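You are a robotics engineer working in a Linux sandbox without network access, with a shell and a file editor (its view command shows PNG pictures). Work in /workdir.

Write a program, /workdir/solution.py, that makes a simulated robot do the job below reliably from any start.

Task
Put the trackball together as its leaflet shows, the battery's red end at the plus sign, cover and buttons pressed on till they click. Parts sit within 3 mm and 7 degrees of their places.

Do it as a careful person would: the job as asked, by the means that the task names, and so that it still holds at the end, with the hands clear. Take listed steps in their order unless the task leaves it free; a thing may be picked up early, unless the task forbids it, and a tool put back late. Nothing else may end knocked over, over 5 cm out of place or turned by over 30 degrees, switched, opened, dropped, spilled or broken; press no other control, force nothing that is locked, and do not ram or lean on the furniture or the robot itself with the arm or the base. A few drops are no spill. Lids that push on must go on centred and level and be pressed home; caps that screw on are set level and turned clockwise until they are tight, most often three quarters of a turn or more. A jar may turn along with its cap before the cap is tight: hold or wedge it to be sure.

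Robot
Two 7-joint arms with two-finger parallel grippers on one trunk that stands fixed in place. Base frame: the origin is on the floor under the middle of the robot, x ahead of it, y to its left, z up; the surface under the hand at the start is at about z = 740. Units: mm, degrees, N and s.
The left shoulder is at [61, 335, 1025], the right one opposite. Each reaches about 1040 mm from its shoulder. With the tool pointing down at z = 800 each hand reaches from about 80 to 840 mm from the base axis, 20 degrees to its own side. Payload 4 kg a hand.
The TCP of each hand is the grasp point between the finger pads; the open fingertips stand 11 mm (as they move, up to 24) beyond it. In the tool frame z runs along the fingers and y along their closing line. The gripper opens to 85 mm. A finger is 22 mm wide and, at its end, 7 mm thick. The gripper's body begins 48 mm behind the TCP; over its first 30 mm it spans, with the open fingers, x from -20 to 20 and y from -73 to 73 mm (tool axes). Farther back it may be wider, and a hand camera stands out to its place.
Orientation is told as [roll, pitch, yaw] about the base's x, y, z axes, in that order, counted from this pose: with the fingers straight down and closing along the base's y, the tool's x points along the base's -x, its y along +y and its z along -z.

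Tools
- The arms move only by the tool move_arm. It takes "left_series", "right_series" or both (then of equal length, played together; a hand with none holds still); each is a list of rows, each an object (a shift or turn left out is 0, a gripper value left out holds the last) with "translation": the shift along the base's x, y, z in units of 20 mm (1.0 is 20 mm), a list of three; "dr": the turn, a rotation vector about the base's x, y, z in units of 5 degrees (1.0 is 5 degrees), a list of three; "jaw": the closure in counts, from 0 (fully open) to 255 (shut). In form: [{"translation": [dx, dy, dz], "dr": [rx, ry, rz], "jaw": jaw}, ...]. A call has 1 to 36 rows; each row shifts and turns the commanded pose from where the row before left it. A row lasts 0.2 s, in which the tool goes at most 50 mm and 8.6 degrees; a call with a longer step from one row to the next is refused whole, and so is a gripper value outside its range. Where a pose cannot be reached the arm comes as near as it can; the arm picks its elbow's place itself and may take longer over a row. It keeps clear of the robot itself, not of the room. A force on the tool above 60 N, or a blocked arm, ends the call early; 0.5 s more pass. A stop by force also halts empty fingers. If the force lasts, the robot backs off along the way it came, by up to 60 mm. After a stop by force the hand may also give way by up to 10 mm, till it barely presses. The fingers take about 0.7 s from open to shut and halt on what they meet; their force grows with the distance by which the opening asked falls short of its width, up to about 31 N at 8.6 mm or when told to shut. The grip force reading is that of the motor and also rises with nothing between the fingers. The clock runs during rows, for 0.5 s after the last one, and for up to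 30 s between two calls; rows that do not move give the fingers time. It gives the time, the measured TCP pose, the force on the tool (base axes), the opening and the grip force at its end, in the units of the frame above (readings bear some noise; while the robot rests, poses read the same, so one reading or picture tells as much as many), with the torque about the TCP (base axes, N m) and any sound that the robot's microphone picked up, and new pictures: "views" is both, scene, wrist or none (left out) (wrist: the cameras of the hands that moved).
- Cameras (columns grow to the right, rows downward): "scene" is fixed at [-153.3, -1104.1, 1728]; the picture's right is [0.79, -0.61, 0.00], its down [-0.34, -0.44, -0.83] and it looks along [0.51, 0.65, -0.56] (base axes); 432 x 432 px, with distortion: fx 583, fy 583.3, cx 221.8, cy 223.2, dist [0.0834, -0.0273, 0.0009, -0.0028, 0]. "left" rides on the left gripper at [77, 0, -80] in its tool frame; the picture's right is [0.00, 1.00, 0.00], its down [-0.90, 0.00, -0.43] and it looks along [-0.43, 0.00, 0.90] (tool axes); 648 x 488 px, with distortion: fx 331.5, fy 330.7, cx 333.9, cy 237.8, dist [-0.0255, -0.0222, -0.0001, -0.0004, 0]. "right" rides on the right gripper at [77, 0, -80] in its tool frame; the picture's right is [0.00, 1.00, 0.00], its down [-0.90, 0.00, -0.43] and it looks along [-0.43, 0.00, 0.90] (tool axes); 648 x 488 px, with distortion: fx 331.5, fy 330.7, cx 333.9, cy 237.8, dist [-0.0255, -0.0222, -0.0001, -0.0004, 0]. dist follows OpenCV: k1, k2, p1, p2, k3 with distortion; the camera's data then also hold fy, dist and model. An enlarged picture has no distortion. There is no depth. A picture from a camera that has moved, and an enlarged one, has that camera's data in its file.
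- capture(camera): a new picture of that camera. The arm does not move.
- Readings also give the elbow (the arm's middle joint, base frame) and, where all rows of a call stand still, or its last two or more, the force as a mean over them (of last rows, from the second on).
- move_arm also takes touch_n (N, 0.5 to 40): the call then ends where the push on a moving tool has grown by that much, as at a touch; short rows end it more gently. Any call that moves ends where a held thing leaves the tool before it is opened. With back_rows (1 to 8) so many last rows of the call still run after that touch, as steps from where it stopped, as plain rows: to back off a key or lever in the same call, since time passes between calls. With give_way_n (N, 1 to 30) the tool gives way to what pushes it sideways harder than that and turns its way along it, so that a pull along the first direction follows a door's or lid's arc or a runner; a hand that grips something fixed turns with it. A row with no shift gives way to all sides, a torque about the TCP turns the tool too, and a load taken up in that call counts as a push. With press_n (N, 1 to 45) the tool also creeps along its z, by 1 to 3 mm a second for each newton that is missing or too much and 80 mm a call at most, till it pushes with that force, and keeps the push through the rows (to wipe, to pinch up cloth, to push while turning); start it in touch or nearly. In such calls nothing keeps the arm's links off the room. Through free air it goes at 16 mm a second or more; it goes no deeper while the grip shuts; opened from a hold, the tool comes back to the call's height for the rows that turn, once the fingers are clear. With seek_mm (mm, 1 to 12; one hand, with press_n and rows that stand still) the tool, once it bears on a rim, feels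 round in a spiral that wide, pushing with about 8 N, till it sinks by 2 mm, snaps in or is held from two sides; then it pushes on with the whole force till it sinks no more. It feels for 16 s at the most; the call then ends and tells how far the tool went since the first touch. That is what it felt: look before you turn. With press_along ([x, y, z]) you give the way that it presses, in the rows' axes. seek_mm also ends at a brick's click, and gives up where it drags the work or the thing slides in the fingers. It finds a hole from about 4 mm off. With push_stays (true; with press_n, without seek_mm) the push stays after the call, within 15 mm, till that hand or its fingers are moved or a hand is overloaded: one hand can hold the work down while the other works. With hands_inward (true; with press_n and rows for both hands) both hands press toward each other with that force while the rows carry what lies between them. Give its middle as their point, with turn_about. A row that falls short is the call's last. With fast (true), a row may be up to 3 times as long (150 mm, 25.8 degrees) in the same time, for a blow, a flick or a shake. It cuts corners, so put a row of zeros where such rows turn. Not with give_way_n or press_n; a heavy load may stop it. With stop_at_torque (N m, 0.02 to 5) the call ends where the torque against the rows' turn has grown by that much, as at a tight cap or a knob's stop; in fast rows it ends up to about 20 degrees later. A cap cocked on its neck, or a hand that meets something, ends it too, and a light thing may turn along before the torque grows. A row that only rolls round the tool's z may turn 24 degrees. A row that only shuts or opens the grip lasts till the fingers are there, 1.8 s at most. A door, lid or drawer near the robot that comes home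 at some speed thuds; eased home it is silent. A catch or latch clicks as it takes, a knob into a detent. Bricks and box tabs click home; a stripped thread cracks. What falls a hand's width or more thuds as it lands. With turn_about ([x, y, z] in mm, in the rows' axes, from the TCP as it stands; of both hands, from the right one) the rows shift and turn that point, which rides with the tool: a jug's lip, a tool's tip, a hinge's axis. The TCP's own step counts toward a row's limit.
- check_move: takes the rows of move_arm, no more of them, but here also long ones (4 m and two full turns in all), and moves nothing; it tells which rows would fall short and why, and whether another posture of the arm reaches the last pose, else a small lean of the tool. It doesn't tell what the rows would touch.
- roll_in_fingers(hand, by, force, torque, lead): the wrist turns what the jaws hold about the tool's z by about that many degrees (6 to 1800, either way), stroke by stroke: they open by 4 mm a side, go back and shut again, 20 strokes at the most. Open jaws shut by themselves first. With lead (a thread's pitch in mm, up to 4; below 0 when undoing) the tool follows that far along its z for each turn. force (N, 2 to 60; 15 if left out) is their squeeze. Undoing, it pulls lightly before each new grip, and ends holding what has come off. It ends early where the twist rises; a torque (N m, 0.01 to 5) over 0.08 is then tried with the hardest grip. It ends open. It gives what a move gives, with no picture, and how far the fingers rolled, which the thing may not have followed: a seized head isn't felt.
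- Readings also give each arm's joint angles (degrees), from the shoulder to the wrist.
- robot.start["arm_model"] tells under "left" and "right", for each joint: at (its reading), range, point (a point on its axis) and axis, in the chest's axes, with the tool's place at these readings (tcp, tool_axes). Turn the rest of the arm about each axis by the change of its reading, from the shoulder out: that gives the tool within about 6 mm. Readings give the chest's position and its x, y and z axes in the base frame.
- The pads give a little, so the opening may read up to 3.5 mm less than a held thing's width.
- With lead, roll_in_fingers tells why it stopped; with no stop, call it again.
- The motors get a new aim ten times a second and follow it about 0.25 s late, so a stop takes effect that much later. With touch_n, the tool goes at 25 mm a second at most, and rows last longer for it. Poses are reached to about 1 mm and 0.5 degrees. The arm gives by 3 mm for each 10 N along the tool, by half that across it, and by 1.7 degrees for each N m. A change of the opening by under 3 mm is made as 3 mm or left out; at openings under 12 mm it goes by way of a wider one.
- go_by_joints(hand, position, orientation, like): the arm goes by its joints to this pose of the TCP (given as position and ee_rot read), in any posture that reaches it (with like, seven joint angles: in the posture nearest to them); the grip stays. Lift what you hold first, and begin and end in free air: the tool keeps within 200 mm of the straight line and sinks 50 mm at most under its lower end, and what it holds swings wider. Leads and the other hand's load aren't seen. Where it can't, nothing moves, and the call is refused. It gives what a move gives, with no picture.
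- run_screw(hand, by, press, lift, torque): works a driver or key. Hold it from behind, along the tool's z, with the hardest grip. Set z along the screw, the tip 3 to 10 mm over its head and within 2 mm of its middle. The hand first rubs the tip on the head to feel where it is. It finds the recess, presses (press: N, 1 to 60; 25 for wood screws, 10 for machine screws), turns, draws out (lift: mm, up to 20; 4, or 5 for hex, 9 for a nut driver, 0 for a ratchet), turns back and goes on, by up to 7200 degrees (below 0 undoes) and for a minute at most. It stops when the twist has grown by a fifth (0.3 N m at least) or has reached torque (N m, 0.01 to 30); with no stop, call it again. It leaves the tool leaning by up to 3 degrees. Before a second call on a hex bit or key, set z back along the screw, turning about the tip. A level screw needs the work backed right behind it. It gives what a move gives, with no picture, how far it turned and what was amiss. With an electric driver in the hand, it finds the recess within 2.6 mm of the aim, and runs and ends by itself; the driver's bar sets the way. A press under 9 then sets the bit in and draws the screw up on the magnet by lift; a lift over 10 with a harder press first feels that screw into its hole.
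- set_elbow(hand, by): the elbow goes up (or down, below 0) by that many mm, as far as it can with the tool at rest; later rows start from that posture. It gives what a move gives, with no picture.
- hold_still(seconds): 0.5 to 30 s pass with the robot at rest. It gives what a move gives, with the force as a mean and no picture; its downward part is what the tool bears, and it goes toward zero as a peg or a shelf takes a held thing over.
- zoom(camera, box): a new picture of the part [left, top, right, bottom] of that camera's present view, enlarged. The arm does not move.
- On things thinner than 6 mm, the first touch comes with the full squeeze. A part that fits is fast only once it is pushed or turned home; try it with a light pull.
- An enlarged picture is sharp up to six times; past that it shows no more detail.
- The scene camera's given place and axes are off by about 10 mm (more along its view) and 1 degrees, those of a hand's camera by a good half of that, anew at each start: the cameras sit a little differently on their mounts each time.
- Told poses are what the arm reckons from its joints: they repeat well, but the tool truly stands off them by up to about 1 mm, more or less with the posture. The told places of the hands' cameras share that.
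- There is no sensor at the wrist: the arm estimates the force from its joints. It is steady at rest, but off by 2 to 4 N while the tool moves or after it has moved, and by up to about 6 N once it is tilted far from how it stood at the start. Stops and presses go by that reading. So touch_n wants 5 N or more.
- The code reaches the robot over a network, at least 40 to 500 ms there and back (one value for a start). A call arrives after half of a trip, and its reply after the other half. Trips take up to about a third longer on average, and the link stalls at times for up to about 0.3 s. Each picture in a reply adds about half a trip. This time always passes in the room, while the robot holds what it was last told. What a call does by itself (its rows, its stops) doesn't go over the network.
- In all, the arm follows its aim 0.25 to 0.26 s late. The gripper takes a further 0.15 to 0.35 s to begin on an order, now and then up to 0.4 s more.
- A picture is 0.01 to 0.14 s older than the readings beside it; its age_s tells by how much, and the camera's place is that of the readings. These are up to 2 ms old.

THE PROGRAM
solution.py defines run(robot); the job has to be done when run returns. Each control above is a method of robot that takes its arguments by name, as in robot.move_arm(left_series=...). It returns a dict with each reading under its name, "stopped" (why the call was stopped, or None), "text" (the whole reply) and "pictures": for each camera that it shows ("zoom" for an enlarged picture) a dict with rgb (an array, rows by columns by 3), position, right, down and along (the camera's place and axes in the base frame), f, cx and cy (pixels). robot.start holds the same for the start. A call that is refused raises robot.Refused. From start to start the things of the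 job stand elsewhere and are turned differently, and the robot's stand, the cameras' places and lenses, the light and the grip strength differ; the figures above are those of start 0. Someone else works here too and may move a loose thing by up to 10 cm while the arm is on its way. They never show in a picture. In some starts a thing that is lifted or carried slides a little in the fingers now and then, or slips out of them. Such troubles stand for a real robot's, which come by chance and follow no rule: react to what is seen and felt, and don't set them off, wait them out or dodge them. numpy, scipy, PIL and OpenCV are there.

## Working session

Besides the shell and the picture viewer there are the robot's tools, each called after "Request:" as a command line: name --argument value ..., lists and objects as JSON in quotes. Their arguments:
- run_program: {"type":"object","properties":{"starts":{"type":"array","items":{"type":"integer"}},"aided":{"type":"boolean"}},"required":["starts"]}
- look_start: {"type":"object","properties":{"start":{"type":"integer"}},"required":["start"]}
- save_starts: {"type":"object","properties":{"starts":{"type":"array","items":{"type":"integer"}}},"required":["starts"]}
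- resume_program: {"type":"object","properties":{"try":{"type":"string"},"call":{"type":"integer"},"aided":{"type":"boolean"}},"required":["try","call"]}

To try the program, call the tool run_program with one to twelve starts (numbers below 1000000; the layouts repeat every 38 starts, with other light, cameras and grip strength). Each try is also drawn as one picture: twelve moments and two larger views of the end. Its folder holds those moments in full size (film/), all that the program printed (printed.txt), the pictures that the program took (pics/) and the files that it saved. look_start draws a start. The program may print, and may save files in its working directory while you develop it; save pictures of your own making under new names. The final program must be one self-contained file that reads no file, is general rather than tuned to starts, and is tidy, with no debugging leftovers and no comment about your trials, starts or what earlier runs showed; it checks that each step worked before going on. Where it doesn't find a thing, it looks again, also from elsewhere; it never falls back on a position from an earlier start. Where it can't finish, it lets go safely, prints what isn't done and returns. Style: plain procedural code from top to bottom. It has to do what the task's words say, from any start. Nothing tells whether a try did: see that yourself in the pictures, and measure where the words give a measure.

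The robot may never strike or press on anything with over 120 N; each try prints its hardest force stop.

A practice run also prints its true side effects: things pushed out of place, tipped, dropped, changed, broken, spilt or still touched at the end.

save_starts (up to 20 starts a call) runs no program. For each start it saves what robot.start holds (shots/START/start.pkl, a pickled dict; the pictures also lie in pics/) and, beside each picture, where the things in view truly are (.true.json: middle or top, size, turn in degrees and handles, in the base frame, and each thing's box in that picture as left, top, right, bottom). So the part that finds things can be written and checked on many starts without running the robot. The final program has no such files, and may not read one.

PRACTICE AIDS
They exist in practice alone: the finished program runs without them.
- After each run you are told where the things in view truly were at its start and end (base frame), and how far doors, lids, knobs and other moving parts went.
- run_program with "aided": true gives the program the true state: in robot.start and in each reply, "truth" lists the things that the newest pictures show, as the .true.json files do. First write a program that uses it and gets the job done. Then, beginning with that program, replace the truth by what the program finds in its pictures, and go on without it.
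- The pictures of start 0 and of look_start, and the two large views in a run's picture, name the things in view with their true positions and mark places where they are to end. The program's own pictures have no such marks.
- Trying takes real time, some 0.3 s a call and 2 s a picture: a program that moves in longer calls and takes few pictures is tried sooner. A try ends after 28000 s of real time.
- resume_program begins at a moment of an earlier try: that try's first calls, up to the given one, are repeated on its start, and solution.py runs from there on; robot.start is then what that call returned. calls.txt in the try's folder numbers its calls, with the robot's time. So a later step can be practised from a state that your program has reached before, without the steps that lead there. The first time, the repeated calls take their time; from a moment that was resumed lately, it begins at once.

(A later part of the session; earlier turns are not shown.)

```bash
cd /workdir/dev && sed -n 260,602p g_job.py; cat z_notes.py x_drop.py mk.py t9.py
```

```text
            set_fingers(job, hand, wide)
    job["failed grips"].append((hand, tool))
    job["sure"], job["lost at"] = False, middle_of(kind, part["pose"])
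    move_to(job, hand, backed_off(tool_pose(job, hand), HOVER))
    return False


def fit_held(job, plan, view, start, sigma, reaches):
    """Lays the held part onto a view, with sigma across, along the closing line and downward. Gives its pose and share."""
    kind, camera = plan["part"]["kind"], nudge(CAMERA_ON_TOOL, job["mounts"][plan["hand"]])
    downs = np.array([plan["down"], -view["tool"][2, :3]])
    frame = shift(z=fingertip(plan["width"]) - 5) @ turn(y=math.degrees(math.atan2(downs[:, 0].sum(), downs[:, 2].sum())))
    sigma = np.add(sigma, np.eye(6)[0] * sigma[2] * norm(downs[0] - downs[1]) / 2)

    def pose_at(step):
        return frame @ nudge(shift(), step) @ inverse(frame) @ start

    pieces = [piece for piece in SHAPES[kind] if piece["tone"] != "dark" or kind == "sensor"]
    step, counts = fit([(view, pieces, lambda step: (camera, pose_at(step)), finger_shape(round(view["width"])))],
                       np.zeros(6), sigma, reaches)
    return pose_at(step), counts[0, 1] / max(counts[0, 0], 20)


def look_at_held(job, plan):
    return look(job, plan["hand"], middle_of(plan["part"]["kind"], held_pose(job, plan)), 50)


def measure_grip(job, plan):
    """Measures how a part that has just been pinched, and still rests where it was, lies between the fingers."""
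    plan["down"] = -tool_pose(job, plan["hand"])[2, :3]
    if plan["part"]["kind"] != "ball":  # too glossy to measure from so near, and the cup guides it
        view = look_at_held(job, plan)
        pose, share = fit_held(job, plan, view, plan["held"], [1.5, 0.7, 0.25, 0.3, 0.4, 0.7], [2.5, 1.5, 1.5])
        note("  grip", step_between(plan["held"], pose), share, truth_of(job, plan["part"]["kind"], view["tool"] @ pose))
        if share > 0.5:
            plan["held"] = pose


def measure_held(job, plan):
    """Measures how far the held part has sunk and turned in the fingers. Tells whether it was seen there."""
    if plan["part"]["kind"] == "ball":
        return True
    view, held = look_at_held(job, plan), plan["held"]
    pose, share = fit_held(job, plan, view, held, [0.3, 0.3, 3, 0.2, 0.3, 0.4], [5, 3, 2, 1.5, 1.5])
    note("    held first", step_between(held, pose), share)
    if share < 0.5 or norm(step_between(held, pose)[:3]) > 1.0:
        pinch = shift(z=fingertip(plan["width"]) - 5)
        for sunk, angle in [(sunk, angle) for angle in (0, -10, 10, -22, 22) for sunk in (2, 7)]:
            start = shift(*(sunk * plan["down"])) @ pinch @ turn(y=angle) @ inverse(pinch) @ held
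            other, other_share = fit_held(job, plan, view, start, [0.7, 0.3, 3, 0.3, 5, 0.5], [4, 2.5, 1.5, 1.5, 1.5])
            if other_share > share + (0.06 if angle or sunk > 2 else -0.02):
                pose, share = other, other_share
    note("  held", step_between(held, pose), share, truth_of(job, plan["part"]["kind"], view["tool"] @ pose))
    plan["down"] = -view["tool"][2, :3]
    if share > 0.45 and norm(step_between(held, pose)[:3]) > 0.7:
        plan["held"] = pose
    return share > 0.45


def carry(job, plan, pose):
    """Carries the held part to a pose. Tells whether it got there with it."""
    load = placed(SHAPES[plan["part"]["kind"]], plan["held"])
    return travel(job, plan["hand"], pose @ inverse(plan["held"]), load, but=plan["part"]) and holding(job, plan)


def held_pose(job, plan):
    return tool_pose(job, plan["hand"]) @ plan["held"]


def shift_held(job, plan, point, stride=25.0, **options):
    """Shifts the held part to a point without turning it."""
    tool = shift(*(point - held_pose(job, plan)[:3, 3])) @ tool_pose(job, plan["hand"])
    return move_to(job, plan["hand"], tool, stride, **options)


def lower(job, plan, point):
    """Lowers the held part toward a point till it touches, and takes the push off again."""
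    if not shift_held(job, plan, point, 5.0, touch_n=7)["stopped"]:
        shortfall = held_pose(job, plan)[2, 3] - point[2]
        if shortfall > 1.5:
            shift_held(job, plan, held_pose(job, plan)[:3, 3] + [0, 0, shortfall])


def let_go(job, plan):
    """Opens the fingers a little and draws them up."""
    hand = plan["hand"]
    plan["part"]["pose"] = plain(plan["part"]["kind"], held_pose(job, plan))
    set_fingers(job, hand, opening(job, hand) + 5)
    move_to(job, hand, backed_off(tool_pose(job, hand), 40), 10.0)


def set_down(job, plan, goals):
    """Sets the held part down at the handiest of the goals. Tells whether it still had it to set down."""
    hand, part = plan["hand"], plan["part"]
    tools = np.array(goals) @ inverse(plan["held"])
    costs = stance_costs(hand, raised(tools, 3), plan["width"]) + np.linalg.norm(tools[:, :3, 3] - tool_pose(job, hand)[:3, 3], axis=1) / 200
    goal = goals[best_stance(job, raised(tools, 3), costs, plan["width"], surroundings(job, part))[1]]
    note("  set down", goal[:3, 3])
    if carry(job, plan, raised(goal, 35)) and measure_held(job, plan):
        carry(job, plan, raised(goal, 12))
    if holding(job, plan):
        lower(job, plan, np.r_[held_pose(job, plan)[:2, 3], goal[2, 3] - 10])
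    if not holding(job, plan):
        return False
    let_go(job, plan)
    return True


def put_back(job, plan):
    """Sets the held part down where it came from, or else on a free spot."""
    part = plan["part"]
    spots = [shift(*spot) @ turn(z=angle) @ WAYSIDE_RESTS[part["kind"]][0] for spot in free_spots(job, part, 3) for angle in range(0, 360, 30)]
    return set_down(job, plan, [plan["start"]] * (not (spots and on_base(job, plan["start"]))) + spots)


# ---------------------------------------------------------------------------
# Fitting a part
# ---------------------------------------------------------------------------

ENTRY = {"sensor": 12, "battery": 17, "cup": 9, "cover": 17, "button": 9, "ball": 16}  # this high, a part is clear of its seat
ENTERED = {"sensor": 5.5, "battery": 5, "cup": 5, "cover": 8, "button": 6.8, "ball": 16}  # lower than this, it is on its way in
PRESS_AT = {"cover": 24, "button": 22}  # the parts that click, and the height of their tops
HIDDEN_BY = {"sensor": "cup", "battery": "cover", "cup": "ball"}
# Where to feel for the seat, along and across the part.
FEELERS = [(0, 0), (0, 0.9), (0, -0.9), (-1.6, 0), (1.6, 0), (0, -1.8), (0, 1.8), (1.6, 1.2), (-1.6, 1.2), (-1.6, -1.2), (1.6, -1.2),
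           (3.2, 0), (-3.2, 0), (0, 2.8), (0, -2.8)]


def free_seats(job, kind):
    return [job["base"] @ seat for seat in SEATS[kind]
            if not any(other == kind and norm(seat[:3, 3] - pose[:3, 3]) < 9 for other, pose in job["fitted"])]


def misfit(kind, pose, seat):
    """How far a part is from a seat, in mm and in degrees."""
    spin = min((step_between(plain(kind, same), pose)[3:] for same in same_poses(kind, [seat])), key=norm)
    return norm(middle_of(kind, pose) - middle_of(kind, seat)), norm(spin[:2] if SYMMETRY[kind] > 2 else spin)


def seat_under(job, part, distance, angle):
    """The free seat that a loose part is within this distance and angle of, or None."""
    for seat in free_seats(job, part["kind"]):
        if np.all(np.array(misfit(part["kind"], part["pose"], seat)) < [distance, angle]):
            return seat
    return None


def least_fall(job, plan, tool):
    """How far above its seat the part has to be let go for the fingers to stay clear; None if that is too far."""
    solids, most = surroundings(job, plan["part"]), MAY_FALL.get(plan["part"]["kind"], 0.0)
    if stance_costs(plan["hand"], raised(tool, most + 1.5)[None], plan["width"])[0] == np.inf:
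        return None
    for fall, gap in [(fall, 1.0) for fall in np.arange(0, most + 0.6, 0.5 if most else 1.0)] + [(most + 1.0 if most else 0.0, -1.5)]:
        if clearance(hand_shape(min(plan["width"] + 5, 85)), raised(tool, fall), solids) > gap:
            return fall
    return None


def line_up(job, plan, seat):
    """Brings the held part to just above its seat, measuring part and base on the way. Tells whether all is well."""
    kind, hand = plan["part"]["kind"], plan["hand"]
    for height in (max(ENTRY[kind] + 10, TABLE + 40 - lowest(SHAPES[kind], plan["goal"])), ENTRY[kind] + 3):
        if not (carry(job, plan, raised(job["base"] @ seat, height)) and measure_held(job, plan)):
            return False
        view = look(job, hand)
        job["sure"] = measure_base(job, [view], placed(SHAPES[kind], view["tool"] @ plan["held"]))
        if not job["sure"] or least_fall(job, plan, job["base"] @ seat @ inverse(plan["held"])) is None:
            return False
    return True


def insert(job, plan):
    """Lowers the held part into its seat, feeling around where it lands on a rim. Tells whether it went in."""
    kind, clicks = plan["part"]["kind"], job["clicks"]
    seat = inverse(job["base"]) @ plan["goal"]
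    for feelers in (FEELERS[:3], FEELERS):
        if not line_up(job, plan, seat):
            return False
        goal, height = job["base"] @ seat, ENTRY[kind] - 2
        fall = least_fall(job, plan, goal @ inverse(plan["held"]))
        if norm(step_between(held_pose(job, plan), goal)[3:]) > 0.9:
            move_to(job, plan["hand"], raised(goal, ENTRY[kind] + 3) @ inverse(plan["held"]))
        for along, across in feelers:
            point = apply(goal, [along, across, 0])
            shift_held(job, plan, point + [0, 0, height + 2.5])
            note("    above", inverse(goal)[:3, :3] @ step_between(goal, held_pose(job, plan))[:3], step_between(goal, held_pose(job, plan))[3:])
            lower(job, plan, point + [0, 0, fall or -4])
            height = held_pose(job, plan)[2, 3] - goal[2, 3]
            note("  lowered", (along, across), inverse(goal)[:3, :3] @ step_between(goal, held_pose(job, plan))[:3], "fall", fall, job["readings"][plan["hand"] + "_ft_force"])
            if not holding(job, plan):
                return False
            if height < max(ENTERED[kind], fall + 1.3) or job["clicks"] > clicks:
                return True
    return False


def pressing_pose(job, hand, part, along):
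    """The tool pose at which the shut fingertips meet a part's top, this far along it from the middle."""
    point = apply(part["pose"], [along, 0, PRESS_AT[part["kind"]]])
    tools = np.array([shift(*point) @ turn(z=heading(part["pose"]) + yaw) @ shift(11 * np.sign(lean)) @ turn(y=lean) @ DOWN
                      @ shift(11 * np.sign(lean), 0, -fingertip(0)) for yaw in (0, 90, 180, 270) for lean in (0, 8, -8, 16, -16, 24, -24)])
    costs = stance_costs(hand, tools, 0) + [norm(step_between(tool_pose(job, hand), tool)[3:]) / 300 for tool in tools]
    cost, best = best_stance(job, tools, costs, 0, surroundings(job, part))
    return tools[best] if cost < np.inf else None


def press(job, hand, tool, limit):
    """Presses straight down from a pose till a click is heard or the force has reached the limit, and eases off again."""
    clicks, idle = job["clicks"], np.array(job["readings"][hand + "_ft_force"], float)
    gone, force = np.zeros(3), np.zeros(3)
    while job["clicks"] == clicks and force[2] < limit and gone[2] > -48:
        step = np.r_[np.sign(force[:2]) * np.maximum(abs(force[:2]) - 2.5, 0) / 4, -4.0 if force[2] < limit - 12 else -2.5]
        reply = command(job, "move_arm", **{hand + "_series": [{"translation": (step / 20).tolist()}, {}]})
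        gone, force = gone + step, reply[hand + "_ft_force"] - idle
        note("    press", force, step_between(tool, tool_pose(job, hand))[:3])
        if reply["stopped"]:
            break
    command(job, "move_arm", **{hand + "_series": [{"translation": ((-gone + [0, 0, 15]) / 80).tolist()}] * 4})
    return job["clicks"] > clicks


def click_in(job, part):
    """Presses a part that lies in its seat till it clicks: in the middle, then toward its ends. Gives the number of presses."""
    presses = 0
    for along, limit in ((0, 33), (12, 36), (-12, 36), (0, 42)):
        for hand in sorted(SIDE, key=lambda hand: hand != job["working"]):
            tool = None if part.get("clicked") else pressing_pose(job, hand, part, along)
            if tool is not None and travel(job, hand, raised(tool, 20), width=0):
                set_fingers(job, hand, 0)
                move_to(job, hand, raised(tool, 3), 10.0, touch_n=8)
                part["clicked"], presses = press(job, hand, tool, limit), presses + 1
                break
    return presses


def check_fitted(job, views):
    """Strikes from the list those fitted parts that lie open and are no longer in their seats. Tells whether all are."""
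    kinds = [kind for kind, _ in job["fitted"] if kind in HIDDEN_BY]
    covered = [kind for kind, _ in job["fitted"]] + [part["kind"] for part in job["loose"] if on_base(job, part["pose"])]
    for kind in kinds:
        if HIDDEN_BY[kind] not in covered:
            seat, rest = job["base"] @ SEATS[kind][0], [entry for entry in job["fitted"] if entry[0] != kind]
            pose, share = measure_part(job, kind, seat, views, surroundings(dict(job, fitted=rest)))
            note("  still", kind, share, misfit(kind, pose, seat))
            if share > 0.6 and np.any(np.array(misfit(kind, pose, seat)) > [3.5, 8.0]) or 0 < share < 0.3:
                job["fitted"] = rest
                return False
    return True


def inspect(job, part):
    """Measures the base and a part on it, and sees that the fitted parts are still in place. Tells whether all is as thought."""
    views = look_at_base(job, job["working"] or "left", 2)
    job["sure"] = measure_base(job, views)
    if job["sure"]:
        pose, share = measure_part(job, part["kind"], part["pose"], views, surroundings(job, part))
        note("  inspect", part["kind"], share, [misfit(part["kind"], pose, job["base"] @ seat) for seat in SEATS[part["kind"]]], truth_of(job, part["kind"], pose))
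        part["pose"], job["sure"] = pose, share > 0.5 and check_fitted(job, views)
    if not job["sure"]:
        job["lost at"] = middle_of(part["kind"], part["pose"])
    return job["sure"]


def finish(job, part):
    """Checks a part that has been let go in its seat, presses it home if it clicks, and notes it as fitted."""
    kind, part["checked"] = part["kind"], True
    if not inspect(job, part):
        return
    if kind in PRESS_AT and not part.get("clicked"):
        if seat_under(job, part, 6.0, 14.0) is None:
            return
        presses = click_in(job, part)
        if not inspect(job, part) or not (part.get("clicked") or presses == 4):
            return
    seat = seat_under(job, part, *((6.0, 14.0) if part.get("clicked") or kind == "ball" else (2.6, 7.0)))
    if seat is not None:
        job["loose"] = [other for other in job["loose"] if other is not part]
        job["fitted"].append((kind, inverse(job["base"]) @ seat))


def plan_for(job, kind):
    """The best way to bring a part of a kind to its seat, or else toward it; None if there is none."""
    parts, seats = [part for part in job["loose"] if part["kind"] == kind], free_seats(job, kind)
    plans = [plan for plan in (plan_move(job, part, seats) for part in parts) if plan]
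    plans = plans or [plan for plan in (plan_detour(job, part, seats) for part in parts) if plan]
    return min(plans, key=lambda plan: plan["cost"], default=None)


def move_part(job, plan):
    """Takes a part and brings it to its seat or its wayside spot; where that fails, it is set down again."""
    if not pick(job, plan):
        return
    clicks, part = job["clicks"], plan["part"]
    if not plan.get("detour") and insert(job, plan):
        let_go(job, plan)
        part["clicked"] = job["clicks"] > clicks
        finish(job, part)
    elif not (holding(job, plan) and (set_down(job, plan, [plan["goal"]]) if plan.get("detour") else put_back(job, plan))):
        job["sure"], job["lost at"] = False, np.r_[held_pose(job, plan)[:2, 3], TABLE + 12]


def advance(job, kind):
    """One attempt at fitting a part of a kind. Tells whether there was anything to try."""
    for part in job["loose"]:
        if part["kind"] == kind and not part.get("checked") and seat_under(job, part, 5.0, 12.0) is not None:
            finish(job, part)
            return True
    plan = plan_for(job, kind)
    note("PLAN", kind, *([plan["hand"], plan["width"], angles_of(plan["start"] @ plan["grip"]), angles_of(plan["goal"] @ plan["grip"]), inverse(plan["grip"])[:3, 3], plan["cost"], plan.get("detour")] if plan else []))
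    if plan is not None:
        move_part(job, plan)
    return plan is not None


def new_job(robot):
    """All that is known and kept track of while the job is done."""
    job = {"robot": robot, "readings": dict(robot.start), "working": None, "clicks": 0,
           "calibrated": set(), "mounts": {hand: np.zeros(6) for hand in SIDE}, "offsets": {hand: np.zeros(6) for hand in SIDE},
           "base": None, "leaflets": [], "loose": [], "fitted": [], "work area": None,
           "sure": False, "lost at": None, "failed grips": []}
    job["biases"] = {hand: make_view(robot.start["pictures"][hand], hand, 0)["tool"][:3, 3] - read_tool(job, hand)[:3, 3]
                     for hand in SIDE}
    return job


def run(robot):
    job = new_job(robot)
    for hand in SIDE:
        swing_to_parking(job, hand)
    fruitless = 0
    for _ in range(40):
        if not missing(job) or fruitless == 4:
            break
        fitted, surveyed = len(job["fitted"]), not job["sure"]
        job["sure"] = job["sure"] or survey(job, fruitless > 0)
        if job["sure"] and advance(job, missing(job)[0]):
            fruitless = 0
        else:
            job["sure"], fruitless = False, fruitless + surveyed
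        note("SETBACK", missing(job)[:1]) if len(job["fitted"]) <= fitted else None
    if job["working"]:
        park(job, job["working"])
    print("Not fitted: " + ", ".join(missing(job)) if missing(job) else "The trackball is assembled.")


import pickle
np.set_printoptions(precision=2, suppress=True, linewidth=200)
LOG = {"views": 0, "clock": 0.0, "file": open("notes.txt", "w")}
def fmt(a):
    if isinstance(a, float): return "%.2f" % a
    if isinstance(a, list):
        try: return str(np.array(a, float)).replace("\n", "")
        except Exception: return str(a)
    return str(a)
def note(*args):
    print("%6.1f v%d" % (LOG["clock"], LOG["views"]), *map(fmt, args), flush=True, file=LOG["file"])
    if args[0] in ("SETBACK",): print(LOG["clock"], *args)
def note_view(job, view):
    v = {k: view[k] for k in view if k != "rgb"}
    v.update(rgb=cv2.imencode(".png", view["rgb"])[1], clock=LOG["clock"], mounts={h: m.copy() for h, m in job["mounts"].items()}, base=job["base"],
             fitted=list(job["fitted"]), loose=[dict(p) for p in job["loose"]], leaflets=job["leaflets"], truth=job["readings"].get("truth"))
    with open("views.pkl", "ab") as f: pickle.dump(v, f)
    LOG["views"] += 1
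def note_reply(job, name, arguments, reply):
    LOG["clock"] = reply.get("clock", LOG["clock"])
    odd = [l[:260] for l in reply["text"].split("\n") if name not in ("capture", "zoom") and not l.startswith(("left", "right", "clock", "chest")) and l.strip()]
    if odd: note("    [%s]" % name, odd)
def note_state(job):
    note("base", job["base"][:3, 3], heading(job["base"]), "leaflet", [f[:2, 3] for f in job["leaflets"]])
    for p in job["loose"]: note("  ", p["kind"], p["pose"][:3, 3], heading(p["pose"]), "up", p["pose"][2, :3])
NAMES = {"sensor": "sensor board", "battery": "blue battery", "cup": "bearing cup", "cover": "palm cover", "button": "click button", "ball": "trackball ball"}
MID = {"sensor": 5, "battery": 0, "cup": 8, "cover": 12, "button": 11, "ball": 0}
def truth_of(job, kind, pose=None):
    T = [t for t in job["readings"].get("truth") or [] if NAMES[kind].split()[-1] == t["name"].split()[-1]]
    if not T: return ""
    if pose is None: return [(t["centre"], t["yaw"], t["tilt"]) for t in T]
    c = apply(pose, [0, 0, MID[kind]]); t = min(T, key=lambda t: norm(c - t["centre"]))
    return "ERR %s tilt true %s est %.1f" % (c - t["centre"], t["tilt"], math.degrees(math.asin(abs(pose[2, 0])) if kind == "battery" else math.acos(np.clip(pose[2, 2], -1, 1))))

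_carry, _follow = carry, follow
DROP = {"done": [], "now": None, "rng": None}
DROP_KINDS = ["sensor", "battery", "cup", "cover", "button", "ball"]
def carry(job, plan, pose):
    key = (plan["part"]["kind"], len(job["fitted"]))
    if DROP["rng"] is None: DROP["rng"] = np.random.default_rng(int(job["robot"].start["pictures"]["left"]["rgb"].sum()))
    if key not in DROP["done"] and key[0] in DROP_KINDS:
        DROP["done"].append(key); DROP["now"] = plan
    return _carry(job, plan, pose)
def follow(job, hand, path, width=None, **options):
    plan = DROP["now"]
    if plan is None or plan["hand"] != hand: return _follow(job, hand, path, width, **options)
    DROP["now"] = None
    rng = DROP["rng"]; f = rng.uniform(0.1, 1.0) if rng.random() < 0.6 else rng.uniform(0.75, 1.0)
    k = max(2, round(f * len(path))); path = path[:k]
    if len(path) > 30: _follow(job, hand, path[:-10]); path = path[-10:]
    rows = []
    for start, end in zip([tool_pose(job, hand)] + path, path):
        step = step_between(start, end)
        rows.append({"translation": (step[:3] / 20).tolist(), "dr": (step[3:] / 5).tolist()})
    rows[max(len(rows) - 3, 0)]["jaw"] = jaw_counts(min(opening(job, hand) + 8, 85))
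    reply = command(job, "move_arm", **{hand + "_series": rows + [{}, {}]})
    set_fingers(job, hand, 0)
    note("DROPPED", plan["part"]["kind"], f, "at", held_pose(job, plan)[:3, 3], "rel", (inverse(job["base"]) @ held_pose(job, plan))[:3, 3], "opening", opening(job, hand))
    return dict(reply, stopped="left the tool")
_note_state = note_state
def note_state(job):
    _note_state(job)
    kind = missing(job)[0]
    note("TRUTH", kind, truth_of(job, kind), [truth_of(job, kind, p["pose"]) for p in job["loose"] if p["kind"] == kind])
import sys,re
names=['a_geom','b_shapes','c_see','d_move','e_find','f_plan','g_job']
s=''.join(open(f'/workdir/dev/{n}.py').read().rstrip('\n')+'\n\n\n' for n in names).rstrip('\n')+'\n'
if sys.argv[1:]==['final']: s=''.join(l for l in s.splitlines(True) if not re.match(r'\s*note(_\w+)?\(',l))
else: s+=open('/workdir/dev/z_notes.py').read()+''.join(open(f'/workdir/dev/{n}.py').read() for n in sys.argv[1:])
compile(s,'solution','exec');open('/workdir/solution.py','w').write(s)
from dbg import *
import time
G=load('a_geom','b_shapes','c_see','d_move','e_find','f_plan');globals().update({k:v for k,v in G.items() if k[0]!='_'})
KIND={'trackball base':'base','sensor board':'sensor','blue battery':'battery','bearing cup':'cup','palm cover':'cover','click button':'button','trackball ball':'ball'}
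def layout(s):
    th={}
    for c in ['scene','left','right']:
        for o in json.load(open(f'/workdir/shots/{s}/pics/000_{c}.true.json'))['things']: th[(o['name'],tuple(o['centre']))]=o
    job={'loose':[],'fitted':[],'failed grips':[],'room':np.full(MAP_SIZE,99.),'leaflets':[]}
    for o in th.values():
        k=KIND.get(o['name'])
        if o['name']=='trackball leaflet': job['leaflets']=[shift(o['centre'][0]-96,o['centre'][1],740)]
        if not k: continue
        P=shift(*o['centre'][:2],o['centre'][2] if k in('ball','battery') else o['foot_top_z'][0])@turn(z=o['yaw']+(90 if k=='button' else 0))
        if k=='button' and o['tilt']>80: P=shift(*o['centre'][:2],750)@turn(z={567:-59,601:-28.5}[o['centre'][0]] if s==10 else 7)@turn(x=90)@shift(z=-11)
        if k=='base': job['base']=P
        else: job['loose'].append({'kind':k,'pose':plain(k,P)})
    if not job['leaflets']: job['leaflets']=[shift(max(job['base'][0,3]+85,max(p['pose'][0,3] for p in job['loose'])+24),job['base'][1,3],740)]
    borne=[*apply(job["base"], layers((rounded(110, 118), 0))), *(part["pose"][:3, 3] for part in job["loose"])]
    job["work area"]=cv2.convexHull(np.float32(borne)[:, :2].copy())
    return job
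if __name__=='__main__':
  for s in map(int,sys.argv[1:]) if sys.argv[1:] else range(38):
    job=layout(s);out=[];t0=time.time()
    for k in ['sensor','battery','cup','cover','button','button','ball']:
        seats=[S for S in SEATS[k] if not any(f==k and norm(S[:3,3]-p[:3,3])<9 for f,p in job['fitted'])]
        parts=[p for p in job['loose'] if p['kind']==k]
        if not parts: out.append(k[:3]+' ?');continue
        goals=[job['base']@S for S in seats]
        pl=[x for x in (plan_move(job,p,goals) for p in parts) if x];tag=''
        if not pl: pl=[x for x in (plan_detour(job,p,goals) for p in parts) if x];tag='D'
        if not pl: out.append(k[:3]+' NONE');part=parts[0];rel=seats[0]
        else:
            b=min(pl,key=lambda x:x['cost']);part=b['part'];rel=inverse(job['base'])@b['goal'] if not tag else seats[0]
            out.append('%s%s %s w%d %.0f/%.0f c%.1f'%(k[:3],tag,b['hand'][0],b['width'],angles_of(b['start']@b['grip'])[1],angles_of(b['goal']@b['grip'])[1],b['cost']))
        job['loose']=[p for p in job['loose'] if p is not part];job['fitted'].append((k,rel))
    print(s,'|'.join(out),round(time.time()-t0,1),flush=True)
```

```bash
cd /workdir/dev && python3 mk.py && ls ../runs | tail -8 && ls ../runs/024_start9 && cat n.sh && cat dbg.py v1.py
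```

```text
022_start22
023_start10
023_start22
023_start5
024_start1
024_start19
024_start7
024_start9
calls.txt
film
film.png
notes.txt
pics
printed.txt
solution.py
views.pkl
#!/bin/bash
# compact notes of a run
grep -vE "candidate|stopped in row|heard: snap|  down |  closed " /workdir/runs/$1*/notes.txt | cut -c1-${2:-200}
import sys,pickle,os
sys.path.insert(0,'/workdir/dev')
from mos import mosaic
import numpy as np, cv2
np.set_printoptions(precision=2,suppress=True,linewidth=170)
def load(*names):
    g={'__name__':'sol'}
    for n in names: exec(compile(open(f'/workdir/dev/{n}.py').read(),n,'exec'),g)
    return g
def gam(rgb,g=0.6): return (255*(rgb[...,::-1]/255.)**g).astype('uint8').copy()
def overlay(G,view,items,reach=1.0,z=2,crop=True,size=None):
    im=cv2.resize(gam(view['rgb']),None,fx=z,fy=z,interpolation=cv2.INTER_CUBIC);allp=[]
    for camera,pieces,pose,bl in items:
        o=G['outline_in_view'](view,camera,pieces,pose,bl)
        off,w=G['find_edges'](view,o,reach)
        for p,n,d,k,s in zip(o['pixels'],o['normals'],off,w,o['scale']):
            q=(p+0.5)*z-0.5;allp.append(q)
            c=(0,0,255) if k<0.2 else (0,255,0) if abs(d/s)<2*(0.15+0.35/s) else (0,255,255)
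            cv2.circle(im,(int(q[0]*8),int(q[1]*8)),9,c,-1,cv2.LINE_AA,3)
    if crop and allp:
        a=np.array(allp);lo=np.maximum(a.min(0)-25,0).astype(int);hi=(a.max(0)+25).astype(int)
        im=im[lo[1]:hi[1],lo[0]:hi[0]]
    if size:
        k=min(size/im.shape[1],size/im.shape[0]);im=cv2.resize(im,None,fx=k,fy=k,interpolation=cv2.INTER_AREA)
    return im
def orth(G,v,cam,o,ax,ay,xr,yr,s=5,grid=10,g=0.55,gain=None):
    xs=np.arange(xr[0],xr[1],1/s);ys=np.arange(yr[1],yr[0],-1/s)
    X,Y=np.meshgrid(xs,ys)
    P=np.array(o)+X[...,None]*np.array(ax)+Y[...,None]*np.array(ay)
    uv=G['project'](v,G['apply'](G['inverse'](cam),P)).astype('float32')
    im=cv2.remap(gam(v['rgb'],g),uv[...,0],uv[...,1],cv2.INTER_CUBIC)
    if gain: im=np.clip((im.astype(float)-np.percentile(im,1))*gain,0,255).astype('uint8')
    ov=im.copy()
    for x in range(int(np.ceil(xr[0]/grid))*grid,int(xr[1]),grid):
        u=int(round((x-xr[0])*s));cv2.line(ov,(u,0),(u,im.shape[0]),(255,255,0),1);cv2.putText(im,str(x),(u+1,10),0,0.4,(0,255,255),1)
    for y in range(int(np.ceil(yr[0]/grid))*grid,int(yr[1]),grid):
        u=int(round((yr[1]-y)*s));cv2.line(ov,(0,u),(im.shape[1],u),(255,255,0),1);cv2.putText(im,str(y),(0,u-1),0,0.4,(0,255,255),1)
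    return cv2.addWeighted(im,0.75,ov,0.25,0)
def wire(G,v,cam,pieces,pose,z=2,g=0.55,gain=None,col=(0,255,0)):
    im=cv2.resize(gam(v['rgb'],g),None,fx=z,fy=z,interpolation=cv2.INTER_CUBIC)
    if gain: im=np.clip((im.astype(float)-np.percentile(im,1))*gain,0,255).astype('uint8')
    eye=G['apply'](G['inverse'](pose),cam[:3,3]);sol=[p for p in pieces if 'planes' in p]
    for p in pieces:
        e=p['edges'];to=G['unit'](eye-e[:,:3]);f1=(e[:,6:9]*to).sum(1)>0;f2=(e[:,9:]*to).sum(1)>0
        k=(f1!=f2)|(f1&f2&((e[:,6:9]*e[:,9:]).sum(1)<0.93));k&=~G['rays_hit'](sol,e[:,:3]+to*0.3,eye,-0.1)
        for q in G['project'](v,G['apply'](G['inverse'](cam)@pose,e[k,:3])):
            q=(q+0.5)*z-0.5;cv2.circle(im,(int(q[0]*8),int(q[1]*8)),5,col,-1,cv2.LINE_AA,3)
    return im
import json,glob
def pics(run):
    out=[]
    for f in sorted(glob.glob(f'/workdir/runs/{run}*/pics/*.png')):
        j=json.load(open(f[:-4]+'.json'));j['rgb']=cv2.imread(f)[...,::-1].copy();j['name']=os.path.basename(f)[:-4];out.append(j)
    return out
def loadlog(path):
    L,T=pickle.load(open(path,'rb'))
    bias={v['hand']:v['tool'][:3,3]-v['read'][:3,3] for v in L if v['tag']=='start'}
    for v in L: v['rgb']=cv2.imdecode(v['rgb'],1);v['tool'][:3,3]-=bias[v['hand']]
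    return L,T
def loadviews(run):
    out=[];p=glob.glob(f'/workdir/runs/{run}*/views.pkl')[0]
    with open(p,'rb') as f:
        while True:
            try: v=pickle.load(f)
            except EOFError: break
            v['rgb']=cv2.imdecode(v['rgb'],1);out.append(v)
    return out
ALL=['a_geom','b_shapes','c_see','d_move','e_find','f_plan','g_job']
def loadall():
    G=load(*ALL);G['note']=lambda *a:print(*a);return G
from dbg import *
import sys
G=loadall();V=loadviews(sys.argv[1])
ks=eval(sys.argv[2]);cols=int(sys.argv[3]);sc=float(sys.argv[4])
mosaic([gam(V[k]['rgb']) for k in ks],cols,'/tmp/a.png',sc,[f"{k} w{V[k]['width']} t{V[k]['clock']}" for k in ks])
```

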